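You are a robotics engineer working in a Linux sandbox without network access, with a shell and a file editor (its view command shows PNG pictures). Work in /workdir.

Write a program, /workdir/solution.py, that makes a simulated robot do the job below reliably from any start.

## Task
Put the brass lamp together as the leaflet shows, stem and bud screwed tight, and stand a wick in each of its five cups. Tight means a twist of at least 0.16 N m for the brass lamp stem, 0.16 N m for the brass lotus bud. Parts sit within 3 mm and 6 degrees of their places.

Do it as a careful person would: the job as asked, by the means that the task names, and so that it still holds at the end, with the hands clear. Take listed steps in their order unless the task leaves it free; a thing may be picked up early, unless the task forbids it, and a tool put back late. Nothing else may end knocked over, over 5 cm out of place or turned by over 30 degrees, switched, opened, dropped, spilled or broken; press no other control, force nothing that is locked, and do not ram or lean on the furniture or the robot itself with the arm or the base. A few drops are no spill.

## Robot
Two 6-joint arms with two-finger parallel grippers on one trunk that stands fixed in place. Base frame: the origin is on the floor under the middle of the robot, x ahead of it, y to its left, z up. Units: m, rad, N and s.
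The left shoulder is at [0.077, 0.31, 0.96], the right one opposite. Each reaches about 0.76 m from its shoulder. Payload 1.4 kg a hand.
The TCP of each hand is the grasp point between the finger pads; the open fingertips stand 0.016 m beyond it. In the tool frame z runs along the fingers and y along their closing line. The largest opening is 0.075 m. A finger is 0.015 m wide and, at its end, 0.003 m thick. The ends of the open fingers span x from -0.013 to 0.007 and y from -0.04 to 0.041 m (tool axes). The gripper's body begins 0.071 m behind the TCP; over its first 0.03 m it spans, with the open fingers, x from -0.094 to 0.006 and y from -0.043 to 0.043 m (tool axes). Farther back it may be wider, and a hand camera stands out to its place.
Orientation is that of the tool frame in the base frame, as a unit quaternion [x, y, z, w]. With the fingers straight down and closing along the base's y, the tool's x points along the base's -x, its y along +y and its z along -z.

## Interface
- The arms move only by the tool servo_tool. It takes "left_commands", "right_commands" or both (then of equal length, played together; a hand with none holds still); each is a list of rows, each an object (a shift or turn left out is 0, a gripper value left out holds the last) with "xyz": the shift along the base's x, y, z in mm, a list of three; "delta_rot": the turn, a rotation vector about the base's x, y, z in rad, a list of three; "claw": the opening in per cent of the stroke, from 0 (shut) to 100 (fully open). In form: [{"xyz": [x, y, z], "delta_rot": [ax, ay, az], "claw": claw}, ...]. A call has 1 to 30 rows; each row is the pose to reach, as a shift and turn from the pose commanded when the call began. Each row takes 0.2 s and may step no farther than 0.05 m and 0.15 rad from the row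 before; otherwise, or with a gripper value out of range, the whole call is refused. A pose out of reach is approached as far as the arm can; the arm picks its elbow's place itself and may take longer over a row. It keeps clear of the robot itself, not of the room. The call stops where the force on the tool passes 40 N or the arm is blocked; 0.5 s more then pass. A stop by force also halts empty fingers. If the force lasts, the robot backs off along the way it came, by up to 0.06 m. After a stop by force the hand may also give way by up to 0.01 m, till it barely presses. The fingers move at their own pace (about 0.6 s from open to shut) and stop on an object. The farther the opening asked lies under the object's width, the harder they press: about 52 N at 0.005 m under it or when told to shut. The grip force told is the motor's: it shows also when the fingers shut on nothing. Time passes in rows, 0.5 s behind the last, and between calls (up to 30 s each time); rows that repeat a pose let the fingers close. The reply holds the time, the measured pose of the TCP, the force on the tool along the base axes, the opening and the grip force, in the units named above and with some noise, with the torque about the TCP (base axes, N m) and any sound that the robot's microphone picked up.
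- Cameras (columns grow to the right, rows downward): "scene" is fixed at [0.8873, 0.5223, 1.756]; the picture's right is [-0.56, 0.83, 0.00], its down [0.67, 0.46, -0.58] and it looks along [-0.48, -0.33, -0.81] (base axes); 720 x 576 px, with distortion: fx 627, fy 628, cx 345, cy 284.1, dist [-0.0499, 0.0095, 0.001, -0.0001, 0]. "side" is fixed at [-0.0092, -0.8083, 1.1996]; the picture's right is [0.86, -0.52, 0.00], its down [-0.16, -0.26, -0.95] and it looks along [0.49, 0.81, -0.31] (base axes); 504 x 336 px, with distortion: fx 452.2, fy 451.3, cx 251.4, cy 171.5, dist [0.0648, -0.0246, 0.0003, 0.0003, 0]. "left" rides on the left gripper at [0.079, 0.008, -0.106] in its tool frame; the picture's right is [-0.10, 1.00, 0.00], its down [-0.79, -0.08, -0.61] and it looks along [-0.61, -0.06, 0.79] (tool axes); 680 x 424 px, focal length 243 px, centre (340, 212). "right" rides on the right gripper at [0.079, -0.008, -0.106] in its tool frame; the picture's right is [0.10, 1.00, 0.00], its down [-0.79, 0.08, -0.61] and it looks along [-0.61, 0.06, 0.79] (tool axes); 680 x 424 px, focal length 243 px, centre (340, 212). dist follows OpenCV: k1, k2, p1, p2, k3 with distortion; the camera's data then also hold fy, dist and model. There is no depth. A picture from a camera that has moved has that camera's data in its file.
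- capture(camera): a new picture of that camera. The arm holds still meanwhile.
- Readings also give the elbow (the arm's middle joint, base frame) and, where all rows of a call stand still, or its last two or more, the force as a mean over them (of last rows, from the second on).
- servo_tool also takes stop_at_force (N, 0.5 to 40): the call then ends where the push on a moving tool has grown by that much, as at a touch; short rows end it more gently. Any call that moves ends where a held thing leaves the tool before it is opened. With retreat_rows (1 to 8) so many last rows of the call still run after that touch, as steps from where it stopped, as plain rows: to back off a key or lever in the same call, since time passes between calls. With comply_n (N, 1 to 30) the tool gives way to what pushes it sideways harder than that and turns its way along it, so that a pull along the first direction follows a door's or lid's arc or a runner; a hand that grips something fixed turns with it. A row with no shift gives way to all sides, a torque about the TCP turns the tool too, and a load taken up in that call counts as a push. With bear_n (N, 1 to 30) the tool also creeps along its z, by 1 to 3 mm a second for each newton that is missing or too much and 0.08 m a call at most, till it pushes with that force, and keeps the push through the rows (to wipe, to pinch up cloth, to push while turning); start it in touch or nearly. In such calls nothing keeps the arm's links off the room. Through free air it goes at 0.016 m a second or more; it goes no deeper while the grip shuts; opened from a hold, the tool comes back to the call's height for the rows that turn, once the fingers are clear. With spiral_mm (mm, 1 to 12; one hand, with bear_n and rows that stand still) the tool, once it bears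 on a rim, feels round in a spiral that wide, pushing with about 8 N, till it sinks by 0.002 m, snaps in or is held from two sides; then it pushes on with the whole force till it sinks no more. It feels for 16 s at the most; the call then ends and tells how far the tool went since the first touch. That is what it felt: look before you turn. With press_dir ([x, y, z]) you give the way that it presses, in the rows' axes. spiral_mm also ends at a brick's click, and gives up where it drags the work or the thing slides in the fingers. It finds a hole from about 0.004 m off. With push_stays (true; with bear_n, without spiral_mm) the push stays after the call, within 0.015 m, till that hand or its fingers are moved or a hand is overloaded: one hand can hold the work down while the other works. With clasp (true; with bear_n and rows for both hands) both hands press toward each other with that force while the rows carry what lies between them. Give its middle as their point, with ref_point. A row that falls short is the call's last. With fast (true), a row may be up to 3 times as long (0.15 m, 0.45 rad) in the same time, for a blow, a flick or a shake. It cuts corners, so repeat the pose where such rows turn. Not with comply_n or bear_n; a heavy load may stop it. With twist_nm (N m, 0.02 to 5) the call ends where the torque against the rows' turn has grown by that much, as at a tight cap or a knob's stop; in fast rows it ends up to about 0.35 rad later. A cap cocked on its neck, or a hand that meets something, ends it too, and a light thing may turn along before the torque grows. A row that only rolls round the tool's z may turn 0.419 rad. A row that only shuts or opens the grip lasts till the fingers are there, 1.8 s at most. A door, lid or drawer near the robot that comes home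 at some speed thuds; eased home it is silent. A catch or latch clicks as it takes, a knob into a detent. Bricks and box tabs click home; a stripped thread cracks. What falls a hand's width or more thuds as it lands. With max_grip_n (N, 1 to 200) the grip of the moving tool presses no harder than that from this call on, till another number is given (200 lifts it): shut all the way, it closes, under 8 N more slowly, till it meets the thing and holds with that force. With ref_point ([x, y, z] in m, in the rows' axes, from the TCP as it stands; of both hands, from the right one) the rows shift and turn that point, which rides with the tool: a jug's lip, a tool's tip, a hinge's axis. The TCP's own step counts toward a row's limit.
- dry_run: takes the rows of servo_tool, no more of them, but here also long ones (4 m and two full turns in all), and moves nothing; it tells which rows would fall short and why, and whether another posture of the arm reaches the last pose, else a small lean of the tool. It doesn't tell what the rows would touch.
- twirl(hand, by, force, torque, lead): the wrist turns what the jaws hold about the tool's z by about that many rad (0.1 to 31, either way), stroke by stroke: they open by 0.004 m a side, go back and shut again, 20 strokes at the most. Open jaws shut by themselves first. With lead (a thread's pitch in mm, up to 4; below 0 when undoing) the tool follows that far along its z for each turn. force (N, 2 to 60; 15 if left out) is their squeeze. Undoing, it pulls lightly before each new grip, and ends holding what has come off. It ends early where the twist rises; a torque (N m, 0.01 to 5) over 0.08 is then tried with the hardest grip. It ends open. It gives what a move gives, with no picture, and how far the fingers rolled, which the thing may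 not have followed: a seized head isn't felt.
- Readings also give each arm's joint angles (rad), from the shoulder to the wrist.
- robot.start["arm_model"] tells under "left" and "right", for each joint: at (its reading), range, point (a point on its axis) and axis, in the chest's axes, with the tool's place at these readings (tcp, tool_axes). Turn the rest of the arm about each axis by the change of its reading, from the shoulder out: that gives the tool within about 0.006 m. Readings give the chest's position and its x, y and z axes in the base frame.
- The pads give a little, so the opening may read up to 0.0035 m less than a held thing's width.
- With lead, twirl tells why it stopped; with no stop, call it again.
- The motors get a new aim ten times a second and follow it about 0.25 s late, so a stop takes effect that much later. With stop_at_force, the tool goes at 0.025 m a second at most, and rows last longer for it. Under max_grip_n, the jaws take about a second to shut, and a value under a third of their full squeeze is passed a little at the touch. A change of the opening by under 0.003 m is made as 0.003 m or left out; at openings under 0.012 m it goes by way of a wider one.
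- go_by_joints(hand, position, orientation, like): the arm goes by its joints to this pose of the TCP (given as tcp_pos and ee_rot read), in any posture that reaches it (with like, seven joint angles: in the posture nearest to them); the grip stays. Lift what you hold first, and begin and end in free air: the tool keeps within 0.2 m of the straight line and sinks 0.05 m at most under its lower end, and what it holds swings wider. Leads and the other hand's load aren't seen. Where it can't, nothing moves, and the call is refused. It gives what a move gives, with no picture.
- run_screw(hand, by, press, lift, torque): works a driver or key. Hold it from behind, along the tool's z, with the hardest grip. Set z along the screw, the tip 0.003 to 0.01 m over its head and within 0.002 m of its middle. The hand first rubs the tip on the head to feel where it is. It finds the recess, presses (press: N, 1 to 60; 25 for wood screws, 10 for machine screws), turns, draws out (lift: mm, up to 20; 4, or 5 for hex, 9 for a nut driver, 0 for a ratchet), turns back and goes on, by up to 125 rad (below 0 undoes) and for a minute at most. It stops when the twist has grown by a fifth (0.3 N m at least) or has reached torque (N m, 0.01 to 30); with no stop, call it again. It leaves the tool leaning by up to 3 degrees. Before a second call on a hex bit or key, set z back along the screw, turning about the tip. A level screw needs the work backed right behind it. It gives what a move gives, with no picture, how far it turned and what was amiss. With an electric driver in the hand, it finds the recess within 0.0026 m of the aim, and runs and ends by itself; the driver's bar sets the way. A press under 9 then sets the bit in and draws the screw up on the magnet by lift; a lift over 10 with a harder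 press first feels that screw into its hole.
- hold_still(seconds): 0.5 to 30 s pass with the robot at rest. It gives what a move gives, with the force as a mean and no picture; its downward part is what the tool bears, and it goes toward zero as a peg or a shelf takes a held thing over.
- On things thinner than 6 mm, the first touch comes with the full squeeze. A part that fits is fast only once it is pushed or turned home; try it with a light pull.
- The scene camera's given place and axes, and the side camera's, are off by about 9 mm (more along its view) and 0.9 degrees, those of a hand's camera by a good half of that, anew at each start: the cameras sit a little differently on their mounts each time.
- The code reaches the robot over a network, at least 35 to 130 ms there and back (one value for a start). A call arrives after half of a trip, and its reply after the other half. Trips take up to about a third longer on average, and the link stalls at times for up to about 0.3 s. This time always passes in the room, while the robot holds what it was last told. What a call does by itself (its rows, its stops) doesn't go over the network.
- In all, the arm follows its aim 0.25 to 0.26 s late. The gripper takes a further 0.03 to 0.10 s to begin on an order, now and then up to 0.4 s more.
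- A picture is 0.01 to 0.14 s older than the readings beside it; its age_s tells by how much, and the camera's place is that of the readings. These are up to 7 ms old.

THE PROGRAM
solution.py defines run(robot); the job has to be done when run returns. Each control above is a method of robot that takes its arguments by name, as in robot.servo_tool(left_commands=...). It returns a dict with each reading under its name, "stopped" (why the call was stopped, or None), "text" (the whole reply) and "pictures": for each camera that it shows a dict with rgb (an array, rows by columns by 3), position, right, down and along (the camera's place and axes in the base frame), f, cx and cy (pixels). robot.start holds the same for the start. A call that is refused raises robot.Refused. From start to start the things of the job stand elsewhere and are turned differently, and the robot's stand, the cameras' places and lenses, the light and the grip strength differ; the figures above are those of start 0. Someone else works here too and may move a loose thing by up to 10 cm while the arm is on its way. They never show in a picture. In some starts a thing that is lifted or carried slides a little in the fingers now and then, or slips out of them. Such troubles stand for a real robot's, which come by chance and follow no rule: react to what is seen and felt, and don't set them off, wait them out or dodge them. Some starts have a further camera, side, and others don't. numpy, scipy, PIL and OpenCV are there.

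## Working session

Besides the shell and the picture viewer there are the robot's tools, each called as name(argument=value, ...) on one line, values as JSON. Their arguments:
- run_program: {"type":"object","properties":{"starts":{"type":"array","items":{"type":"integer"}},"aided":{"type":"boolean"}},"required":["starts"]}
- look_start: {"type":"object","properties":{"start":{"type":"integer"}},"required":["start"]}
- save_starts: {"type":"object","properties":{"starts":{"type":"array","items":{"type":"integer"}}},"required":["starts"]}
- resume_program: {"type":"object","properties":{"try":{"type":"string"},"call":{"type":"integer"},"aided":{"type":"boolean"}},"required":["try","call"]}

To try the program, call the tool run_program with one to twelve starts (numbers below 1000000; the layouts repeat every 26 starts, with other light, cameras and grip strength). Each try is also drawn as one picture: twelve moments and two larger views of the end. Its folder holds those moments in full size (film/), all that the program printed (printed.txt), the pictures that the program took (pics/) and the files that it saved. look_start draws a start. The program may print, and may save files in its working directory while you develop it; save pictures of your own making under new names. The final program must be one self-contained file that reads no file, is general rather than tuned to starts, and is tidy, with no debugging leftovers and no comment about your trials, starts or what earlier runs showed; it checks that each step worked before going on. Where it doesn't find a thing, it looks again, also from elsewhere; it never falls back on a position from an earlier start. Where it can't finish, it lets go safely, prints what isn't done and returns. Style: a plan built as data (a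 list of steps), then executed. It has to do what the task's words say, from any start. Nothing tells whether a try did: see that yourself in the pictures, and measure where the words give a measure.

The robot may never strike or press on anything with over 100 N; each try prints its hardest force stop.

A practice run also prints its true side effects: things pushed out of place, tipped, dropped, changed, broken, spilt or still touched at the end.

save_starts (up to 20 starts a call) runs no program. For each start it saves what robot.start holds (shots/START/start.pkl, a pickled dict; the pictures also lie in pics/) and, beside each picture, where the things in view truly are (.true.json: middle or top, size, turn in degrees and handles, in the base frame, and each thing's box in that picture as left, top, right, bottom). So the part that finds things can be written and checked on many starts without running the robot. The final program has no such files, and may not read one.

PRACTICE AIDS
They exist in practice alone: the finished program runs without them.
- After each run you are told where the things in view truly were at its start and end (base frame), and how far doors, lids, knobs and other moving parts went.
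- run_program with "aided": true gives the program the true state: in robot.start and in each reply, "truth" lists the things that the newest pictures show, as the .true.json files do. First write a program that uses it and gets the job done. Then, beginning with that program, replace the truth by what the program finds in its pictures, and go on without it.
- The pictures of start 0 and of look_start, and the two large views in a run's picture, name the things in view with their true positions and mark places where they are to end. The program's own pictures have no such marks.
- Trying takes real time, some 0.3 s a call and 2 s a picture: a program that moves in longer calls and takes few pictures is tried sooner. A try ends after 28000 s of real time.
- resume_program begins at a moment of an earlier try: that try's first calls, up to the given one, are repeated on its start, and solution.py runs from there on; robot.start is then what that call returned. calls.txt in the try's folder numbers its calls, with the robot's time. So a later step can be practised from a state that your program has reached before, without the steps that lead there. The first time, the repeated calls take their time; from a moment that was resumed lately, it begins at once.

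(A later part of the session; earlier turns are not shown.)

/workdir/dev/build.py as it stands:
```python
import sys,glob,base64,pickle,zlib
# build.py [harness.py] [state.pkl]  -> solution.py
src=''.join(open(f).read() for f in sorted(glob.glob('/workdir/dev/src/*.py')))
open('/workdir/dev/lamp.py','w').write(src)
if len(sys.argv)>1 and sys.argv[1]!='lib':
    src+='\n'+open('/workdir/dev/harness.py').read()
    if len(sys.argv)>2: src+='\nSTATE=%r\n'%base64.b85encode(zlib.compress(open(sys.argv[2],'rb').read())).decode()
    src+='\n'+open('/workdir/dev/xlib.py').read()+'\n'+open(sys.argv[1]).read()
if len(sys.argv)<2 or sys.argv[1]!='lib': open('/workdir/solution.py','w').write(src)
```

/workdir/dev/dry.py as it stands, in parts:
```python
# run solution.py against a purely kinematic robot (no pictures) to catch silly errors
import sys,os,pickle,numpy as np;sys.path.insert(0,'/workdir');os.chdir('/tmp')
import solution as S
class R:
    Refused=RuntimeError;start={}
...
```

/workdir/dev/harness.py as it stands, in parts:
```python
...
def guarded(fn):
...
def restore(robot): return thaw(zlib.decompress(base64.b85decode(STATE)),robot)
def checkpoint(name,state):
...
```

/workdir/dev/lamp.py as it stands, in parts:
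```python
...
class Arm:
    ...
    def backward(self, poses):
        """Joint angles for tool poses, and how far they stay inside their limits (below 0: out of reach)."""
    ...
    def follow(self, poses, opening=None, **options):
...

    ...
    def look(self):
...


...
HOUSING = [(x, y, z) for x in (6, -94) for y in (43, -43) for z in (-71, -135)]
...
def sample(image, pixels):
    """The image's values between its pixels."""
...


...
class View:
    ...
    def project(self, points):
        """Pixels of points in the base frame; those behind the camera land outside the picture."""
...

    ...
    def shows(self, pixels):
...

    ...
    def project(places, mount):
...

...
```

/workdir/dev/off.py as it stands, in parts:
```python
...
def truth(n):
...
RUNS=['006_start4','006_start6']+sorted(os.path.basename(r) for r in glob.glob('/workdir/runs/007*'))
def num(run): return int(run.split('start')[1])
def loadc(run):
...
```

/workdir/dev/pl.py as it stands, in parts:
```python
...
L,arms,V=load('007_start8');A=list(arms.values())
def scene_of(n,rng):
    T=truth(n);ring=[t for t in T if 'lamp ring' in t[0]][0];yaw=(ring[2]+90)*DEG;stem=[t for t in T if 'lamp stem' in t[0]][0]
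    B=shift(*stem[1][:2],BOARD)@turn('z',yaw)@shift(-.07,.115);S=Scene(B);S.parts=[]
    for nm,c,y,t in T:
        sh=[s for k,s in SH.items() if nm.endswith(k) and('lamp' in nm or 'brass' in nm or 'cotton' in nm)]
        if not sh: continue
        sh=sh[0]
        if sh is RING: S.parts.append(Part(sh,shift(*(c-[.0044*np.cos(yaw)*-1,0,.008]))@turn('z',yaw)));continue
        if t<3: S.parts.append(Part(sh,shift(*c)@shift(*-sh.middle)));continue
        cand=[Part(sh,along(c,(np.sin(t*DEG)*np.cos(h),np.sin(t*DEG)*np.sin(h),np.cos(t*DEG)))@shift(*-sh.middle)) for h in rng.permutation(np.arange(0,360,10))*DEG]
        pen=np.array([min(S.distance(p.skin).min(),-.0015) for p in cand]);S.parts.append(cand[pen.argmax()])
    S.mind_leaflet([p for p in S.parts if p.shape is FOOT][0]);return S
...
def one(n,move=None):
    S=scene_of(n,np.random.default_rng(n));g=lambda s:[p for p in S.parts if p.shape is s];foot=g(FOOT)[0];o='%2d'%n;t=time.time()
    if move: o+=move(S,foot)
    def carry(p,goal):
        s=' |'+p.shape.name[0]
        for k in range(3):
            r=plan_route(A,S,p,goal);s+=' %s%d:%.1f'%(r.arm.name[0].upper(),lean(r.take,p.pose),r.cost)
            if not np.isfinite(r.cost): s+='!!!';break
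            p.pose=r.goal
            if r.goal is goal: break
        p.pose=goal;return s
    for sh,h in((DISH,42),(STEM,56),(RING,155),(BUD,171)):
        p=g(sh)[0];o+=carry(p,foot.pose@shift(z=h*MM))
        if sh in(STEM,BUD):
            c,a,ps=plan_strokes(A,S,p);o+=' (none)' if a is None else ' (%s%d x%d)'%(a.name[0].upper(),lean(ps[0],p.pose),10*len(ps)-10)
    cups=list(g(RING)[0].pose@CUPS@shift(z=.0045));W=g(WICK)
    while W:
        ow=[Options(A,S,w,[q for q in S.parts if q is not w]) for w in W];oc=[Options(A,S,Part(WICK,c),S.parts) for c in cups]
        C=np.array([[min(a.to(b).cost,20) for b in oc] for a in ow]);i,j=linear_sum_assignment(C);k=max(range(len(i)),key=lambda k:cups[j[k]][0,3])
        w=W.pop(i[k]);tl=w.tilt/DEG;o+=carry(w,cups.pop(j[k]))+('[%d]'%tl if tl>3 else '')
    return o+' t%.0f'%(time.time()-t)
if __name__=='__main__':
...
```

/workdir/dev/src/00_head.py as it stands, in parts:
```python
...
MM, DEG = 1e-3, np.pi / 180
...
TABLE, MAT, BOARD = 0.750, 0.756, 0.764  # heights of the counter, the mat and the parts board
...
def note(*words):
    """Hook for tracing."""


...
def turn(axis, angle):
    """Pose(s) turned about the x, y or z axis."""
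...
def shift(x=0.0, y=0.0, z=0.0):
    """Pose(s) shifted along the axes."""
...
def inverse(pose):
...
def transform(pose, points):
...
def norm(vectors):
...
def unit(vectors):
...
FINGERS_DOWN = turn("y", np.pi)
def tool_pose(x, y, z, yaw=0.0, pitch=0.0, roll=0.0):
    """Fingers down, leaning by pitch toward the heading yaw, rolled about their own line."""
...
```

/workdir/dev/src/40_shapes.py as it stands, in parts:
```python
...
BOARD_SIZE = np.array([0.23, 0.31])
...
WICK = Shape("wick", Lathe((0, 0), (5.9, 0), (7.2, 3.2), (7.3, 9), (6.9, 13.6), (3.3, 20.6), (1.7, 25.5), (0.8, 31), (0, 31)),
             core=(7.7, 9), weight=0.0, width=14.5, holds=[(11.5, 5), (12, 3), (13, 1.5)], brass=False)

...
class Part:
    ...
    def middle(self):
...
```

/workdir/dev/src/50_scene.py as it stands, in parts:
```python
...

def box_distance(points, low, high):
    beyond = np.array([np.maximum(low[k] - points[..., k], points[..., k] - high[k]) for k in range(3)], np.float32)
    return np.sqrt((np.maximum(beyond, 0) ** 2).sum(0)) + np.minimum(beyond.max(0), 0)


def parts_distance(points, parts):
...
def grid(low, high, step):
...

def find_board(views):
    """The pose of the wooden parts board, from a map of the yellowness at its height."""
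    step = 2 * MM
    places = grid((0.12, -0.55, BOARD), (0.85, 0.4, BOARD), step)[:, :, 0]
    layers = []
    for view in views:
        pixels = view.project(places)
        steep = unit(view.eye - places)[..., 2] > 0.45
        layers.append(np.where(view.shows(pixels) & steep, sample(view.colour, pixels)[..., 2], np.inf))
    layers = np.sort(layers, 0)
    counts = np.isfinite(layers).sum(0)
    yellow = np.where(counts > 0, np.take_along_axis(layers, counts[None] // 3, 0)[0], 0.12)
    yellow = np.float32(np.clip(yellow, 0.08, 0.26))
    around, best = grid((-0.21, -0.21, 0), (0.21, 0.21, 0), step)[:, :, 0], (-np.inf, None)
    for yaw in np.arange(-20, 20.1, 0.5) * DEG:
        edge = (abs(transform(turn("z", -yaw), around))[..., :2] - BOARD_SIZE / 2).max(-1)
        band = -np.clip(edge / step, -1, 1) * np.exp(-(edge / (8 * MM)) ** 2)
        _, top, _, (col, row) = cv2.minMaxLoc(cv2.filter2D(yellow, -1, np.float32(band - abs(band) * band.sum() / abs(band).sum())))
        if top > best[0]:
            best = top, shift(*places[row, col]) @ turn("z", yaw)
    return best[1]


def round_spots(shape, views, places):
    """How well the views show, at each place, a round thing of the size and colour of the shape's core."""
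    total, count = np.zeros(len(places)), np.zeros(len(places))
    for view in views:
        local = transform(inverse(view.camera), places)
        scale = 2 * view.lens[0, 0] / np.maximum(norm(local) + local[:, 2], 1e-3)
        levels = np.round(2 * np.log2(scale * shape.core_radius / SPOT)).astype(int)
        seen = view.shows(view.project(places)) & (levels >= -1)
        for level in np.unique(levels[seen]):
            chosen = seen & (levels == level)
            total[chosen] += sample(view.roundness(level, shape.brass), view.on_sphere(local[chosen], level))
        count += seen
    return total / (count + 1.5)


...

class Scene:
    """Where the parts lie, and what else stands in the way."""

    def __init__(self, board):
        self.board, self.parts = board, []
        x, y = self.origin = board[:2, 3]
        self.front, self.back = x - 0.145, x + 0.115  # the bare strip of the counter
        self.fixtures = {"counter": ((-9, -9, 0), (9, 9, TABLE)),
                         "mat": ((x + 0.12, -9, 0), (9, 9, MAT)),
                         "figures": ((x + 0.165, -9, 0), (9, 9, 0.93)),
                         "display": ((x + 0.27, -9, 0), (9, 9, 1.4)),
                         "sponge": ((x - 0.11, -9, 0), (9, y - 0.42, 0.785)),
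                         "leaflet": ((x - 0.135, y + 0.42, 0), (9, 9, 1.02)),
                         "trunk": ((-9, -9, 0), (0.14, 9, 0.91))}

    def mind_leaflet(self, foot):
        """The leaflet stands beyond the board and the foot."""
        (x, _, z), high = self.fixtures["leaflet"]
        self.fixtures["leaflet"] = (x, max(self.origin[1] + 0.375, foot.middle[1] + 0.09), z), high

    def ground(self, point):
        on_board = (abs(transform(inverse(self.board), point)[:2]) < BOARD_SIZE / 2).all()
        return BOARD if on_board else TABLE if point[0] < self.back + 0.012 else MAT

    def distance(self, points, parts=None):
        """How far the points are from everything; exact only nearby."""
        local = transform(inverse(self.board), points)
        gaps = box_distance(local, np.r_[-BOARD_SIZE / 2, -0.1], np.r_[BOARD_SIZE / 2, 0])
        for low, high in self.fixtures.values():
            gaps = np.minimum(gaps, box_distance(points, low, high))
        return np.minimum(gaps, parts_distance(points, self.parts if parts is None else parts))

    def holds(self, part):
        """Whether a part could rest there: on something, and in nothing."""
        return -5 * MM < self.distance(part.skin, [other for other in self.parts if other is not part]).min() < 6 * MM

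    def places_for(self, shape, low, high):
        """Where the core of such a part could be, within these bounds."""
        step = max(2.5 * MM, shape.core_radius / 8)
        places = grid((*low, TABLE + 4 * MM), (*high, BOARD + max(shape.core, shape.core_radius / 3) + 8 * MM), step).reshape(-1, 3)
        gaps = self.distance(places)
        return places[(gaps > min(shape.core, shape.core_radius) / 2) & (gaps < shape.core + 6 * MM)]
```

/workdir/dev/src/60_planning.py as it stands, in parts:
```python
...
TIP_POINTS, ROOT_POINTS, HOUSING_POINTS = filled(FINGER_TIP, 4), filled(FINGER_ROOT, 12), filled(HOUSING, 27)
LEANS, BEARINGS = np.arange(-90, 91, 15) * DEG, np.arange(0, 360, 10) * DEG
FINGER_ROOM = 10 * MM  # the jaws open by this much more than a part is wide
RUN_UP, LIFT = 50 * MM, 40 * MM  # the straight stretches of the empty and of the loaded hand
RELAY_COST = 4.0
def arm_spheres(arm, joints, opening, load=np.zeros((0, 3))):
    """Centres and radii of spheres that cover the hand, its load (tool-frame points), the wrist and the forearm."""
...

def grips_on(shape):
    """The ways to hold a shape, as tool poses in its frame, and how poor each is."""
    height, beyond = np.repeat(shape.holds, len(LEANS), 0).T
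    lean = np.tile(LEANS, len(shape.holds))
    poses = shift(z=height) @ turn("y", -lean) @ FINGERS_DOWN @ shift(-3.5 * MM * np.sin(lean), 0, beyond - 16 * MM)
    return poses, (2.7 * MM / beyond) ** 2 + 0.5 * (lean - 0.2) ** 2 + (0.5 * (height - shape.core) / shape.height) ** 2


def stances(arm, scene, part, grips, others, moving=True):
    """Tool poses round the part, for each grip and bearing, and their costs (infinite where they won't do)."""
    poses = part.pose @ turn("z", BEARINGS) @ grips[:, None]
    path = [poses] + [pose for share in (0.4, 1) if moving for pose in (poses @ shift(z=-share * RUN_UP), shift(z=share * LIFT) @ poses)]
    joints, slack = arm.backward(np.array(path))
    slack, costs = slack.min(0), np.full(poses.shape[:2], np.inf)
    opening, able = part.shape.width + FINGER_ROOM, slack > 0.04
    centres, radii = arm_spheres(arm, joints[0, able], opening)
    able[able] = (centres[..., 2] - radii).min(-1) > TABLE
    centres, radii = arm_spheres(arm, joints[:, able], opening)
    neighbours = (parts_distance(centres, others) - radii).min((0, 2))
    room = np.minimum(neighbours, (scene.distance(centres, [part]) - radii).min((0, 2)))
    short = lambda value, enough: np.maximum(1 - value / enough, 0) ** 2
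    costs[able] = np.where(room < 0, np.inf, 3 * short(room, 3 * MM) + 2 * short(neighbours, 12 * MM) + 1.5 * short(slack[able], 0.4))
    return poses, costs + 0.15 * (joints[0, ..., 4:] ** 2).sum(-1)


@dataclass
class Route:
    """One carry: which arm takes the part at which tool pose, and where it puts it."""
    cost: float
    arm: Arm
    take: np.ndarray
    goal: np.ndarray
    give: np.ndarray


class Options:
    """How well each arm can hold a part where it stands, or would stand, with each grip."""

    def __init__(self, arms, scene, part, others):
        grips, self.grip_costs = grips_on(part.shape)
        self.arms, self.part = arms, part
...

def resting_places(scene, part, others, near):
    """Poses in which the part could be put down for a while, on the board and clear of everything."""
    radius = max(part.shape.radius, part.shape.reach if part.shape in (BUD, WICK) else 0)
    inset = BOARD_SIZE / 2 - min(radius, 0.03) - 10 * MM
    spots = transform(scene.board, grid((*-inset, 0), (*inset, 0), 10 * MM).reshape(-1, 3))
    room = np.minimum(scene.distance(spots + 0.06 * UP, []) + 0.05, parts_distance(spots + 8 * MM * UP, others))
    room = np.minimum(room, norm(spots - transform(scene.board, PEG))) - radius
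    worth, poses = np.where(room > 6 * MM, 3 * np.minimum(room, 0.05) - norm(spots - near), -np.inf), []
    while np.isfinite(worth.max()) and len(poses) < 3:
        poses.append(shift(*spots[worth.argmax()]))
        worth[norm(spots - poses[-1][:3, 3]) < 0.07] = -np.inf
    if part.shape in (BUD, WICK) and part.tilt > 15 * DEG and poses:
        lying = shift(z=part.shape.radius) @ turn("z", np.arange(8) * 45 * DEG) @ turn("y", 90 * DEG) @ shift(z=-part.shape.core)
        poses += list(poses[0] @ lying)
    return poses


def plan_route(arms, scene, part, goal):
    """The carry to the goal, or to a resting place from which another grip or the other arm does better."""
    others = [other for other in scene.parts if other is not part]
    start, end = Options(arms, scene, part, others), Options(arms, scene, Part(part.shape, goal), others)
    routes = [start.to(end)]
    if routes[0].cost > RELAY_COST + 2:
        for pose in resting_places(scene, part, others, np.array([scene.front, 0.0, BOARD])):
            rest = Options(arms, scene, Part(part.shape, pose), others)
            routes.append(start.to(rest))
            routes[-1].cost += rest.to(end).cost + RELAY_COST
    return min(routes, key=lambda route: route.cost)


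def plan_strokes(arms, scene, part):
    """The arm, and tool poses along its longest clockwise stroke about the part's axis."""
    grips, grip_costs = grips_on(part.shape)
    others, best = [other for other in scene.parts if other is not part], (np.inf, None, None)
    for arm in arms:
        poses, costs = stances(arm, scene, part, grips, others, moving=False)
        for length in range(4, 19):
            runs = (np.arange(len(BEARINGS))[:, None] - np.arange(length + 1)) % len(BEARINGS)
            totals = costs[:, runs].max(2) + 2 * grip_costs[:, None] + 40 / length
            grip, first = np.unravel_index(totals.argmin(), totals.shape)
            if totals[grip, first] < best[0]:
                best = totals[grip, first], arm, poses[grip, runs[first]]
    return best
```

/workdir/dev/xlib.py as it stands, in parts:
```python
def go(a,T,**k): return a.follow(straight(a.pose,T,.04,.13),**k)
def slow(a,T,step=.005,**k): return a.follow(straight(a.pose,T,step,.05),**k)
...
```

View /workdir/v/a.png

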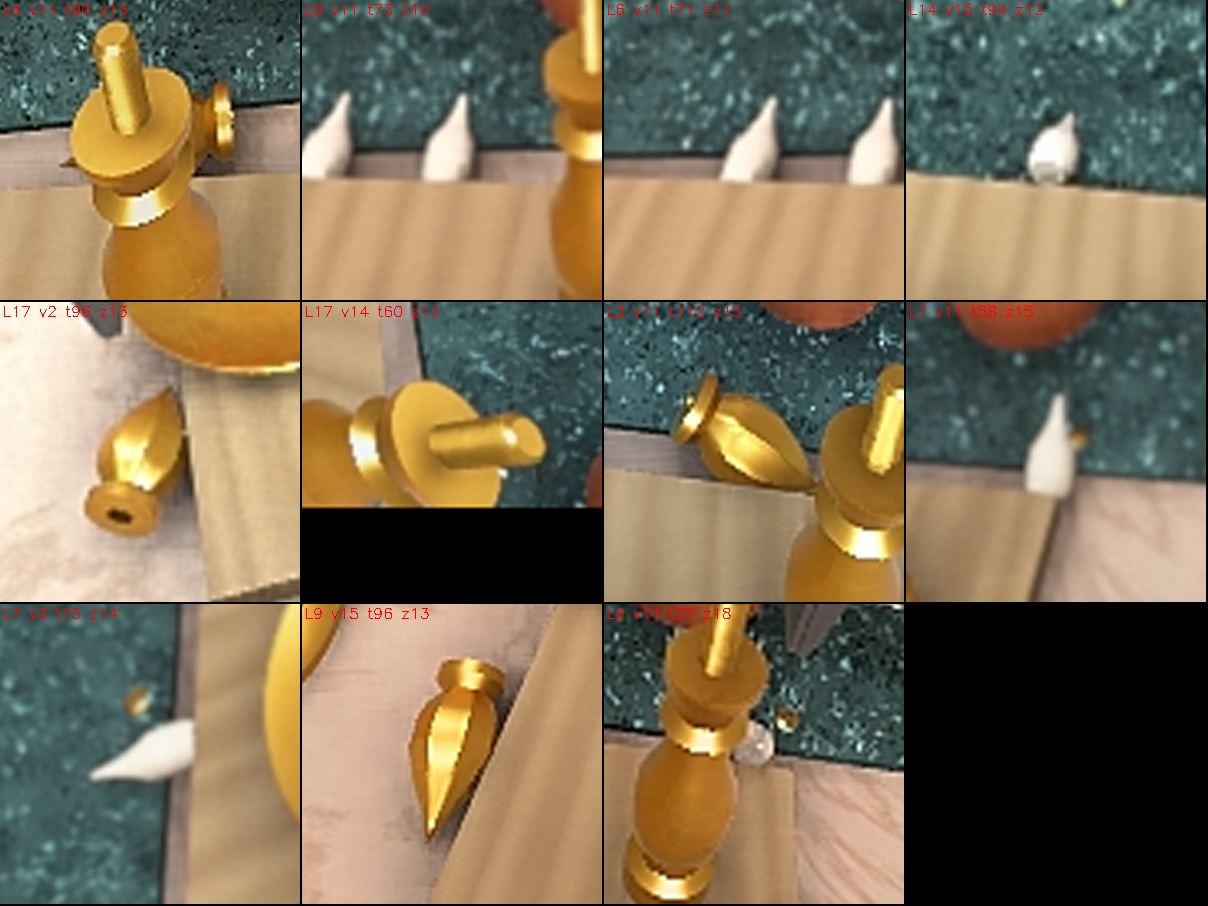

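```bash
cd /workdir/dev && python - <<'E'
p='src/50_scene.py';s=open(p).read()
a=s.index('def find_board(views):');b=s.index('def round_spots(')
s=s[:a]+'''def floor_plan(views, height, step):
    """Places at this height, and the colours that the views mostly show there (nan: not seen)."""
    places = grid((0.12, -0.55, height), (0.85, 0.4, height), step)[:, :, 0]
    layers = []
    for view in views:
        pixels = view.project(places)
        seen = view.shows(pixels) & (unit(view.eye - places)[..., 2] > 0.45)
        layers.append(np.where(seen[..., None], sample(view.colour, pixels), np.nan))
    layers = np.sort(layers, 0)
    return places, np.take_along_axis(layers, np.isfinite(layers).sum(0, keepdims=True) // 3, 0)[0]


def find_board(views, step=2 * MM):
    """The pose of the wooden parts board, by its yellow against the counter."""
    places, colours = floor_plan(views, BOARD, step)
    yellow = np.float32(np.clip(np.nan_to_num(colours[..., 2], nan=0.12), 0.08, 0.26))
    around, best = grid((-0.21, -0.21, 0), (0.21, 0.21, 0), step)[:, :, 0], (-np.inf, None)
    for yaw in np.arange(-20, 20.1, 0.5) * DEG:
        edge = (abs(transform(turn("z", -yaw), around))[..., :2] - BOARD_SIZE / 2).max(-1)
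        band = -np.clip(edge / step, -1, 1) * np.exp(-(edge / (8 * MM)) ** 2)
        _, top, _, (col, row) = cv2.minMaxLoc(cv2.filter2D(yellow, -1, np.float32(band - abs(band) * band.sum() / abs(band).sum())))
        if top > best[0]:
            best = top, shift(*places[row, col]) @ turn("z", yaw)
    return best[1]


def find_mat(views, board):
    """A pose on the floor under the front edge of the dark mat, behind the middle of the board."""
    places, colours = floor_plan(views, MAT, 2 * MM)
    near = np.isfinite(colours[..., 0]) & (abs(places - board[:3, 3] - (0.13, 0, 0)) < (0.05, 0.3, 1)).all(-1)
    places, bright = places[near], colours[near][:, 0]
    bright = np.sign(bright - np.percentile(bright, (10, 80)).mean())
    poses = (shift(*board[:2, 3]) @ turn("z", np.arange(-6, 6.1, 0.25) * DEG)[:, None] @ shift(np.arange(105, 160) * MM)).reshape(-1, 4, 4)
    return min(poses, key=lambda pose: bright @ ((places - pose[:3, 3]) @ pose[:3, 0] > 0))


'''+s[b:]
a=s.index('class Scene:');b=s.index('    def holds(self, part):')
s=s[:a]+'''class Scene:
    """Where the parts lie, and what else stands in the way."""

    def __init__(self, board, mat):
        self.board, self.mat, self.parts = board, mat, []
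        self.fixtures = {"counter": np.array([(-9, -9, 0), (9, 9, TABLE)]),  # boxes in the mat's frame
                         "mat": np.array([(0, -9, 0), (9, 9, MAT)]),
                         "figures": np.array([(0.04, -9, 0), (9, 9, 0.93)]),
                         "display": np.array([(0.145, -9, 0), (9, 9, 1.4)]),
                         "sponge": np.array([(-0.235, -9, 0), (9, -0.42, 0.785)]),
                         "leaflet": np.array([(-0.26, 0.42, 0), (9, 9, 1.02)])}

    def mind_leaflet(self, foot):
        """The leaflet stands beyond the board and the foot."""
        self.fixtures["leaflet"][0, 1] = max(0.375, transform(inverse(self.mat), foot.middle)[1] + 0.09)

    def over_counter(self, points):
        """How far the points are behind the counter's front edge."""
        return transform(inverse(self.mat), points)[..., 0] + 0.27

    def ground(self, point):
        on_board = (abs(transform(inverse(self.board), point)[:2]) < BOARD_SIZE / 2).all()
        return BOARD if on_board else TABLE if transform(inverse(self.mat), point)[0] < 0 else MAT

    def board_distance(self, points):
        return box_distance(transform(inverse(self.board), points), np.r_[-BOARD_SIZE / 2, -0.1], np.r_[BOARD_SIZE / 2, 0])

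    def distance(self, points, parts):
        """How far the points are from the fixtures and from these parts; exact only nearby."""
        local = transform(inverse(self.mat), points)
        return np.min([self.board_distance(points), parts_distance(points, parts), box_distance(points, *TRUNK)]
                      + [box_distance(local, *box) for box in self.fixtures.values()], 0)

    def without(self, *parts):
        return [part for part in self.parts if part not in parts]

'''+s[b:]
s=s.replace("self.distance(part.skin, [other for other in self.parts if other is not part])","self.distance(part.skin, self.without(part))").replace("gaps = self.distance(places)","gaps = self.distance(places, self.parts)")
s=s.replace("def box_distance(points","TRUNK = np.array([(-9, -9, 0), (0.14, 9, 0.91)])\n\n\ndef box_distance(points")
open(p,'w').write(s)
p='src/40_shapes.py';s=open(p).read()
s=s.replace("holds=[(11.5, 5), (12, 3), (13, 1.5)]","holds=[(11.5, 5), (12, 3), (13, 1.5), (17, 1.2)]")
open(p,'w').write(s)
p='src/60_planning.py';s=open(p).read()
a=s.index('def grips_on(shape):');b=s.index('def resting_places(')
s=s[:a]+'''def grips_on(shape):
    """The ways to hold a shape, as tool poses in its frame, and how poor each is."""
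    height, beyond, lean, aside = np.array([(*hold, lean, aside) for hold in shape.holds for lean in LEANS for aside in (-4 * MM, 0, 4 * MM)]).T
    poses = shift(z=height) @ turn("y", -lean) @ FINGERS_DOWN @ shift(aside, 0, beyond - 16 * MM)
    return poses, (2.7 * MM / beyond) ** 2 + 0.5 * (lean - 0.2) ** 2 + 100 * abs(aside) + (0.5 * (height - shape.core) / shape.height) ** 2


def stances(arm, scene, part, grips, others, moving=True):
    """Tool poses round the part, for each grip and bearing, and their costs (infinite where they won't do)."""
    poses = part.pose @ turn("z", BEARINGS) @ grips[:, None]
    path = [poses] + [pose for share in (1, 0.4) if moving for pose in (poses @ shift(z=-share * RUN_UP), shift(z=share * LIFT) @ poses)]
    joints, slack = arm.backward(np.array(path))
    slack = slack.min(0)
    able = (slack > 0.04) & (transform(poses, np.r_[[arm.mount[:3, 3]], np.array(HOUSING) * MM])[..., 2].min(-1) > TABLE)
    room, neighbours = np.ones((2, *able.shape))
    for stage in joints:
        centres, radii = arm_spheres(arm, stage[able], part.shape.width + FINGER_ROOM)
        room[able] = np.minimum(room[able], (scene.distance(centres, [part]) - radii).min(-1))
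        neighbours[able] = np.minimum(neighbours[able], (parts_distance(centres, others) - radii).min(-1))
        able &= (room > -1.5 * MM) & (neighbours > 0)  # a fingertip may brush the ground
    short = lambda value, enough: np.maximum(1 - value / enough, 0) ** 2
    costs = 3 * short(room, 3 * MM) + 2 * short(neighbours, 12 * MM) + 1.5 * short(slack, 0.4) + 0.15 * (joints[0, ..., 4:] ** 2).sum(-1)
    return poses, np.where(able, costs, np.inf)


@dataclass
class Route:
    """One carry: which arm takes the part at which tool pose, and where it puts it."""
    cost: float
    arm: Arm = None
    take: np.ndarray = None
    goal: np.ndarray = None
    give: np.ndarray = None


class Options:
    """The grips with which the arms can hold a part at this pose, and the best tool pose for each."""

    def __init__(self, arms, scene, shape, pose, others):
        self.scene, self.shape, self.others, self.choices = scene, shape, others, {}
        grips, grip_costs = grips_on(shape)
        for arm in arms:
            poses, costs = self.rate(arm, pose, grips)
            able = np.isfinite(costs)
            self.choices[arm] = grips[able], poses[able], (costs + grip_costs)[able]

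    def rate(self, arm, pose, grips):
        poses, costs = stances(arm, self.scene, Part(self.shape, pose), grips, self.others)
        return poses[np.arange(len(grips)), costs.argmin(1)], costs.min(1)

    def to(self, goal):
        best = Route(np.inf)
        for arm, (grips, takes, costs) in self.choices.items():
            for batch in np.array_split(np.argsort(costs), len(costs) // 20 + 1):
                if len(batch) and costs[batch[0]] < best.cost - 0.2:
                    gives, more = self.rate(arm, goal, grips[batch])
                    k = (costs[batch] + more).argmin()
                    best = min(best, Route(costs[batch[k]] + more[k], arm, takes[batch[k]], goal, gives[k]), key=lambda route: route.cost)
        return best


'''+s[b:]
a=s.index('def plan_route(');b=s.index('def plan_strokes(')
s=s[:a]+'''def plan_route(arms, scene, part, goals):
    """The carry to one of the goals, or to a resting place from which another grip or the other arm does better."""
    others = scene.without(part)
    start = Options(arms, scene, part.shape, part.pose, others)
    routes = [start.to(goal) for goal in goals]
    if min(route.cost for route in routes) > RELAY_COST + 3:
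        ends = [Options(arms, scene, part.shape, goal, others) for goal in sorted(goals, key=lambda goal: goal[0, 3])[:2]]
        for pose in resting_places(scene, part, others):
            routes.append(start.to(pose))
            if np.isfinite(routes[-1].cost):
                routes[-1].cost += min(end.to(pose).cost for end in ends) + RELAY_COST
    return min(routes, key=lambda route: route.cost)


'''+s[b:]
s=s.replace("def resting_places(scene, part, others, near):","def resting_places(scene, part, others):").replace("norm(spots - near)","norm(spots - (0.3, 0, BOARD))")
s=s.replace("np.arange(-90, 91, 15) * DEG","np.arange(-135, 136, 15) * DEG").replace("others, best = [other for other in scene.parts if other is not part], (np.inf","others, best = scene.without(part), (np.inf")
open(p,'w').write(s)
s=open('pl.py').read()
s=s.replace("S=Scene(B)","S=Scene(B,shift(MATX.get(n,B[0,3]+.125),B[1,3]))").replace("S.distance(p.skin)","S.distance(p.skin,S.parts)").replace("def scene_of","MATX={}\ndef scene_of")
s=s.replace("r=plan_route(A,S,p,goal);s+=' %s%d:%.1f'%(r.arm.name[0].upper(),lean(r.take,p.pose),r.cost)\n            if not np.isfinite(r.cost): s+='!!!';break","r=plan_route(A,S,p,goal)\n            if not np.isfinite(r.cost): s+='!!!';break\n            s+=' %s%d:%.1f'%(r.arm.name[0].upper(),lean(r.take,p.pose),r.cost)")
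s=s.replace("if r.goal is goal: break\n        p.pose=goal;return s","if any(r.goal is q for q in goal): break\n        p.pose=goal.pop(int(np.argmin([norm(q[:3,3]-p.pose[:3,3]) for q in goal])));return s").replace("carry(p,foot.pose@shift(z=h*MM))","carry(p,[foot.pose@shift(z=h*MM)])")
a=s.index("    while W:");b=s.index("    return o+' t")
s=s[:a]+"    for w in sorted(W,key=lambda w:(w.tilt<1,w.middle[1])):\n        tl=w.tilt/DEG;o+=carry(w,cups)+('[%d]'%tl if tl>3 else '')\n"+s[b:]
open('pl.py','w').write(s)
E
python build.py lib; cat > t9.py <<'E'
from off import *
def one(run):
    n=num(run);L,arms,V=loadc(run);V=V[:17];B=find_board(V);t=time.time();M=find_mat(V,B);t=time.time()-t;T=truth(n);ring=[t for t in T if 'lamp ring' in t[0]][0];yaw=(ring[2]+90)*DEG;stem=[t for t in T if 'lamp stem' in t[0]][0]
    Bt=shift(*stem[1][:2],BOARD)@turn('z',yaw)@shift(-.07,.115);W=Bt@inverse(B)@M
    return '%d mat x %.4f yaw %.1f (board %.3f) t%.1f'%(n,W[0,3],np.arctan2(W[1,0],W[0,0])/DEG,Bt[0,3],t)
from multiprocessing import Pool
print('\n'.join(Pool(2).map(one,RUNS)))
E
export OMP_NUM_THREADS=1 OPENBLAS_NUM_THREADS=1; python t9.py
```

```text
4 mat x 0.5801 yaw 0.0 (board 0.445) t0.4
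6 mat x 0.6311 yaw 0.2 (board 0.501) t0.5
0 mat x 0.6840 yaw 0.5 (board 0.555) t0.4
1 mat x 0.5290 yaw -0.3 (board 0.405) t0.5
12 mat x 0.4978 yaw 170.2 (board 0.624) t0.5
14 mat x 0.6320 yaw -0.8 (board 0.512) t0.5
17 mat x 0.5802 yaw -0.7 (board 0.453) t0.5
2 mat x 0.5290 yaw -0.8 (board 0.405) t0.5
25 mat x 0.5312 yaw 0.0 (board 0.397) t0.5
3 mat x 0.5800 yaw -0.2 (board 0.450) t0.5
5 mat x 0.5301 yaw 0.2 (board 0.410) t0.5
7 mat x 0.5820 yaw 0.2 (board 0.455) t0.5
8 mat x 0.5290 yaw -0.3 (board 0.405) t0.5
9 mat x 0.6300 yaw 0.5 (board 0.505) t0.5
```

```bash
cd /workdir/dev && grep -A16 "^== 12" ../layouts.txt | cut -c1-110; sed -i 's/MATX.get(n,B\[0,3\]+.125)/round((B[0,3]+.125-.03)\/.05)*.05+.03/' pl.py; export OMP_NUM_THREADS=1 OPENBLAS_NUM_THREADS=1; time python pl.py 3 4 6 7 8 9 10 14 15 17 18 20 24 2
```

```text
== 12 [1.4092, 0.8274, 1.667] True
   brass drip dish        (0.582, -0.044, 0.771) [0.12, 0.12, 0.014] 90.0 0 [0.764, 0.778]
   brass lamp foot        (0.533, 0.133, 0.784) [0.116, 0.116, 0.068] 172.0 0 [0.75, 0.818]
   brass lamp stem        (0.575, -0.26, 0.827) [0.027, 0.027, 0.127] -90.0 0 [0.764, 0.891]
   brass lotus bud        (0.386, -0.253, 0.777) [0.027, 0.027, 0.053] 75.0 90 [0.761, 0.793]
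   cotton wick            (0.361, -0.122, 0.756) [0.015, 0.015, 0.031] 74.0 99 [0.744, 0.768]
   cotton wick            (0.377, -0.013, 0.766) [0.015, 0.015, 0.031] 11.0 0 [0.75, 0.781]
   cotton wick            (0.475, -0.097, 0.779) [0.015, 0.015, 0.031] 89.0 0 [0.764, 0.795]
   cotton wick            (0.61, -0.212, 0.779) [0.015, 0.015, 0.031] -3.0 0 [0.764, 0.795]
   cotton wick            (0.615, -0.265, 0.779) [0.015, 0.015, 0.031] -164.0 0 [0.764, 0.795]
   five-cup lamp ring     (0.48, -0.273, 0.772) [0.114, 0.111, 0.016] 80.0 0 [0.764, 0.78]
   lamp leaflet           (0.497, 0.454, 0.883) [0.42, 0.193, 0.265] -94.0 0 [0.75, 1.015]
   sponge                 (0.45, -0.64, 0.766) None None None None
== 13 [1.3042, -0.9768, 2.1238] True
   brass drip dish        (0.496, -0.044, 0.771) [0.12, 0.12, 0.014] -92.0 0 [0.764, 0.778]
   brass lamp foot        (0.431, 0.124, 0.784) [0.116, 0.116, 0.068] 21.0 0 [0.75, 0.818]
   brass lamp stem        (0.517, -0.245, 0.827) [0.027, 0.027, 0.127] -92.0 0 [0.764, 0.891]
 3 |d R15:1.2 |s R30:0.1 (L0 x180) |r R30:0.7 |b!!! (R45 x130) |w R90:3.3[91] |w R30:2.4 |w R45:3.8 |w L30:2.4 |w L15:2.2 t8
 4 |d L15:1.1 |s R45:0.2 (L-15 x140) |r L30:0.7 |b!!! (L0 x140) |w R90:3.2[91] |w L90:4.6[91] |w L45:4.7 |w L15:2.1 |w L30:2.6 t8
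 6 |d L30:1.2 |s R60:0.4 (L15 x120) |r L45:1.0 |b R90:1.1 (L45 x80) |w R105:9.9[73] |w R105:7.9[71] |w L45:2.6 |w L30:2.4 |w L30:2.6 t9
 7 |d L0:1.0 |s L45:0.3 (L15 x120) |r L30:0.7 |b R90:1.0 (L15 x110) |w R105:6.5[58] |w R90:12.8[75] |w L45:2.6 |w L45:2.6 |w L15:2.5 t7
 8 |d L15:1.0 |s R45:0.2 (L-15 x150) |r L30:0.7 |b R75:0.9 (L0 x150) |w R90:3.2[94] |w L45:2.6 |w R45:2.6 |w L15:2.5[30] |w L15:2.1 t9
 9 |d R30:1.3 |s R45:0.2 (R45 x100) |r R45:0.9 |b L-45:9.6 (R60 x110) |w R-75:7.5[99] |w R45:2.8 |w R45:8.3[37] |w L45:2.6 |w L30:3.1 t12
10 |d L15:1.1 |s R45:0.2 (R45 x120) |r L30:0.7 |b R45:1.1 (L0 x150) |w R90:4.3[94] |w L30:2.4 |w R30:2.4 |w L15:2.2 |w L30:3.3[22] t9
14 |d L15:1.1 |s L60:0.4 (L15 x130) |r L30:0.7 |b R90:1.4 (L45 x90) |w!!![94] |w L15:2.2 |w L15:2.2 |w L30:2.4 |w L30:2.5 t7
15 |d L30:1.2 |s R75:0.7 (L45 x90) |r L45:0.9 |b R90:1.4 (L45 x80) |w L45:2.6 |w L30:2.4 |w R15:7.9 L30:2.4[25] |w L30:2.9 |w L30:2.7 t9
17 |d L15:1.1 |s L45:0.2 (L15 x130) |r L15:0.7 |b L-60:3.2 (L15 x100) |w R90:4.6[94] |w L90:4.0[94] |w R105:6.4[59] |w L30:2.6 |w L30:2.5 t5
18 |d L15:1.1 |s R45:0.2 (L15 x130) |r L30:0.7 |b R60:1.9 (R60 x110) |w R90:3.2[94] |w R30:2.4 |w R45:2.6 |w L15:3.4[30] |w L30:2.7 t6
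20 |d L30:1.2 |s R45:0.2 (R60 x120) |r L45:0.9 |b R-45:5.1 L30:0.1 (R60 x100) |w R135:10.5 R90:2.9[91] |w R45:4.4 |w R45:2.6 |w L30:2.4 |w L30:2.6 t10
24 |d L15:1.1 |s R45:0.2 (L0 x180) |r L30:0.7 |b R75:0.9 (L15 x110) |w R-75:8.2[99] |w R-105:18.2 R90:3.2[94] |w R45:3.6 |w L30:2.9 |w L15:2.4 t10
 2 |d L0:0.9 |s L45:0.2 (L-15 x130) |r L15:0.5 |b R90:3.8 (L0 x130) |w R90:3.5[99] |w L30:2.5 |w L30:2.4 |w L15:2.1 |w L30:3.5 t7
real	0m59.463s
user	1m54.202s
sys	0m1.710s
```

```bash
cd /workdir/dev && cat > x_f2.py <<'E'
def main(robot):
    arms,P=restore(robot)[:2];r,l=arms['right'],arms['left'];a=r
    go(r,tool_pose(.3,-.3,1.0,0,.2));go(r,tool_pose(.47,-.40,.92,-.2,.8),opening=.04)
    for p in(50,58,68,85):
        T=tool_pose(.47,-.40,.9,-.2,p*DEG);go(a,T);c=(T@a.mount)[2,3]-T[2,3];T[2,3]=TABLE+.045-c;go(a,shift(z=.02)@T);slow(a,T,.004)
        o=[]
        for k in range(1,12):
            a.follow([shift(z=-.002*(2*k-1))@T,shift(z=-.004*k)@T]);o.append('%.0f/%.0f'%(((a.pose@a.mount)[2,3]-TABLE)*1e3,(a.pose[2,3]-TABLE)*1e3))
        note(p,' '.join(o));go(a,tool_pose(.47,-.40,.9,-.2,p*DEG))
    go(r,tool_pose(.42,-.12,.97,1.2,.9));go(l,tool_pose(.40,.06,.97,0,.2))
    r.look();go(l,tool_pose(.36,.06,.95,0,.2));r.look();go(l,tool_pose(.42,.10,.93,0.6,0,1.0));r.look()
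    checkpoint('e',(arms,P))
run=guarded(main)
E
python build.py x_f2.py s8.pkl && python dry.py; grep -A12 "^== 14" ../layouts.txt | cut -c1-110 | grep -v " 0 \["
```

```text
EXC
[49] Traceback (most recent call last):
  File "/workdir/solution.py", line 1100, in run
    try: fn(r)
         ~~^^^
  File "/workdir/solution.py", line 1160, in main
    T=tool_pose(.47,-.40,.9,-.2,p*DEG);go(a,T);c=(T@a.mount)[2,3]-T[2,3];T[2,3]=TABLE+.045-c;go(a,shift(z=.02)@T);slow(a,T,.004)
                                                                                                                  ~~~~^^^^^^^^^^
  File "/workdir/solution.py", line 1126, in slow
    def slow(a,T,step=.005,**k): return a.follow(straight(a.pose,T,step,.05),**k)
                                        ~~~~~~~~^^^^^^^^^^^^^^^^^^^^^^^^^^^^^^^^^
  File "/workdir/solution.py", line 268, in follow
    raise Trouble("a pose is out of reach")
solution.Trouble: a pose is out of reach


== 14 [0.9247, -0.2217, 1.7724] True
   brass lotus bud        (0.43, -0.141, 0.777) [0.027, 0.027, 0.053] 45.0 90 [0.761, 0.793]
   cotton wick            (0.648, -0.015, 0.762) [0.015, 0.015, 0.031] 97.0 94 [0.752, 0.773]
   sponge                 (0.45, -0.49, 0.766) None None None None
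```

resume_program(try="007_start8", call=36)

```text
start 8: the program ran to its end; ended at 117 s after 49 calls; force stops 0; side effects: none; picture: runs/016_start8/film.png
truly, at the start (base frame, m): brass lamp foot middle [0.419, 0.18, 0.784], turned 116.0 degrees; brass drip dish middle [0.445, -0.01, 0.771], turned -90.0 degrees; five-cup lamp ring middle [0.405, -0.13, 0.772], turned -90.0 degrees; cotton wick middle [0.374, -0.24, 0.779], turned -162.0 degrees; cotton wick middle [0.493, -0.134, 0.779], turned -36.0 degrees; cotton wick middle [0.344, -0.02, 0.779], turned -144.0 degrees; cotton wick middle [0.525, -0.041, 0.768], turned -89.0 degrees; cotton wick middle [0.265, -0.141, 0.756], turned 91.0 degrees; brass lamp stem middle [0.475, -0.21, 0.827], turned -90.0 degrees; brass lotus bud middle [0.413, -0.226, 0.777], turned 22.0 degrees; sponge middle [0.35, -0.59, 0.766]; lamp parts board middle [0.405, -0.095, 0.762], turned -90.0 degrees; yellow sari doll middle [0.642, 0.051, 0.841], turned 90.0 degrees; lights switch middle [0.625, -0.476, 0.802], turned to 24.0 degrees (shut 0.0, open 24.0); carousel switch middle [0.624, -0.429, 0.802], turned to -0.0 degrees (shut 0.0, open 24.0); speed dial middle [0.625, -0.543, 0.813], turned to 60.0 degrees (shut 0.0, open 120.0)
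truly, at the end (base frame, m): brass lamp foot middle [0.419, 0.18, 0.784], turned 116.0 degrees; brass drip dish middle [0.445, -0.01, 0.771], turned -90.0 degrees; five-cup lamp ring middle [0.405, -0.13, 0.772], turned -90.0 degrees; cotton wick middle [0.374, -0.24, 0.779], turned -162.0 degrees; cotton wick middle [0.493, -0.134, 0.779], turned -36.0 degrees; cotton wick middle [0.344, -0.02, 0.779], turned -144.0 degrees; cotton wick middle [0.525, -0.041, 0.768], turned -89.0 degrees; cotton wick middle [0.265, -0.141, 0.756], turned 91.0 degrees; brass lamp stem middle [0.475, -0.21, 0.827], turned -90.0 degrees; brass lotus bud middle [0.413, -0.226, 0.777], turned 22.0 degrees; umbrella switch middle [0.624, -0.382, 0.802], turned to -0.0 degrees (shut 0.0, open 24.0); carousel switch middle [0.624, -0.429, 0.802], turned to -0.0 degrees (shut 0.0, open 24.0); swing switch middle [0.624, -0.335, 0.802], turned to -0.0 degrees (shut 0.0, open 24.0); lights switch middle [0.625, -0.476, 0.802], turned to 24.0 degrees (shut 0.0, open 24.0); speed dial middle [0.625, -0.543, 0.813], turned to 60.0 degrees (shut 0.0, open 120.0); small potted plant middle [0.623, -0.164, 0.825], turned -90.0 degrees
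truly, parts that move: lights switch turns from 0 (shut) to 24 (open) degrees: 24 at the start, 24 to 24 on the way, 24 at the end; carousel switch turns from 0 (shut) to 24 (open) degrees: -0 at the start, -0 to -0 on the way, -0 at the end; speed dial turns from 0 (shut) to 120 (open) degrees: 60 at the start, 60 to 60 on the way, 60 at the end; blonde doll's left arm turns from 0 (shut) to 130 (open) degrees: 6 at the start, 6 to 6 on the way, 6 at the end; umbrella switch turns from 0 (shut) to 24 (open) degrees: -0 at the start, -0 to -0 on the way, -0 at the end; swing switch turns from 0 (shut) to 24 (open) degrees: -0 at the start, -0 to -0 on the way, -0 at the end
EXC
```

```bash
cd /workdir && cat runs/016_start8/out.txt
```

```text
[16] 50 41/35 37/32 33/27 29/23 25/19 22/17 20/16 19/16 16/15 14/15 12/14
[31] 58 41/54 38/50 33/46 29/42 25/38 21/34 17/30 13/27 9/22 9/22 9/22
[46] 68 40/77 36/72 32/69 28/65 24/61 21/58 17/54 13/49 12/49 12/49 11/48
[49] Traceback (most recent call last):
  File "solution.py", line 1100, in run
    try: fn(r)
         ~~^^^
  File "solution.py", line 1160, in main
    T=tool_pose(.47,-.40,.9,-.2,p*DEG);go(a,T);c=(T@a.mount)[2,3]-T[2,3];T[2,3]=TABLE+.045-c;go(a,shift(z=.02)@T);slow(a,T,.004)
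                                                                                                                  ~~~~^^^^^^^^^^
  File "solution.py", line 1126, in slow
    def slow(a,T,step=.005,**k): return a.follow(straight(a.pose,T,step,.05),**k)
                                        ~~~~~~~~^^^^^^^^^^^^^^^^^^^^^^^^^^^^^^^^^
  File "solution.py", line 268, in follow
    raise Trouble("a pose is out of reach")
<run_path>.Trouble: a pose is out of reach
```

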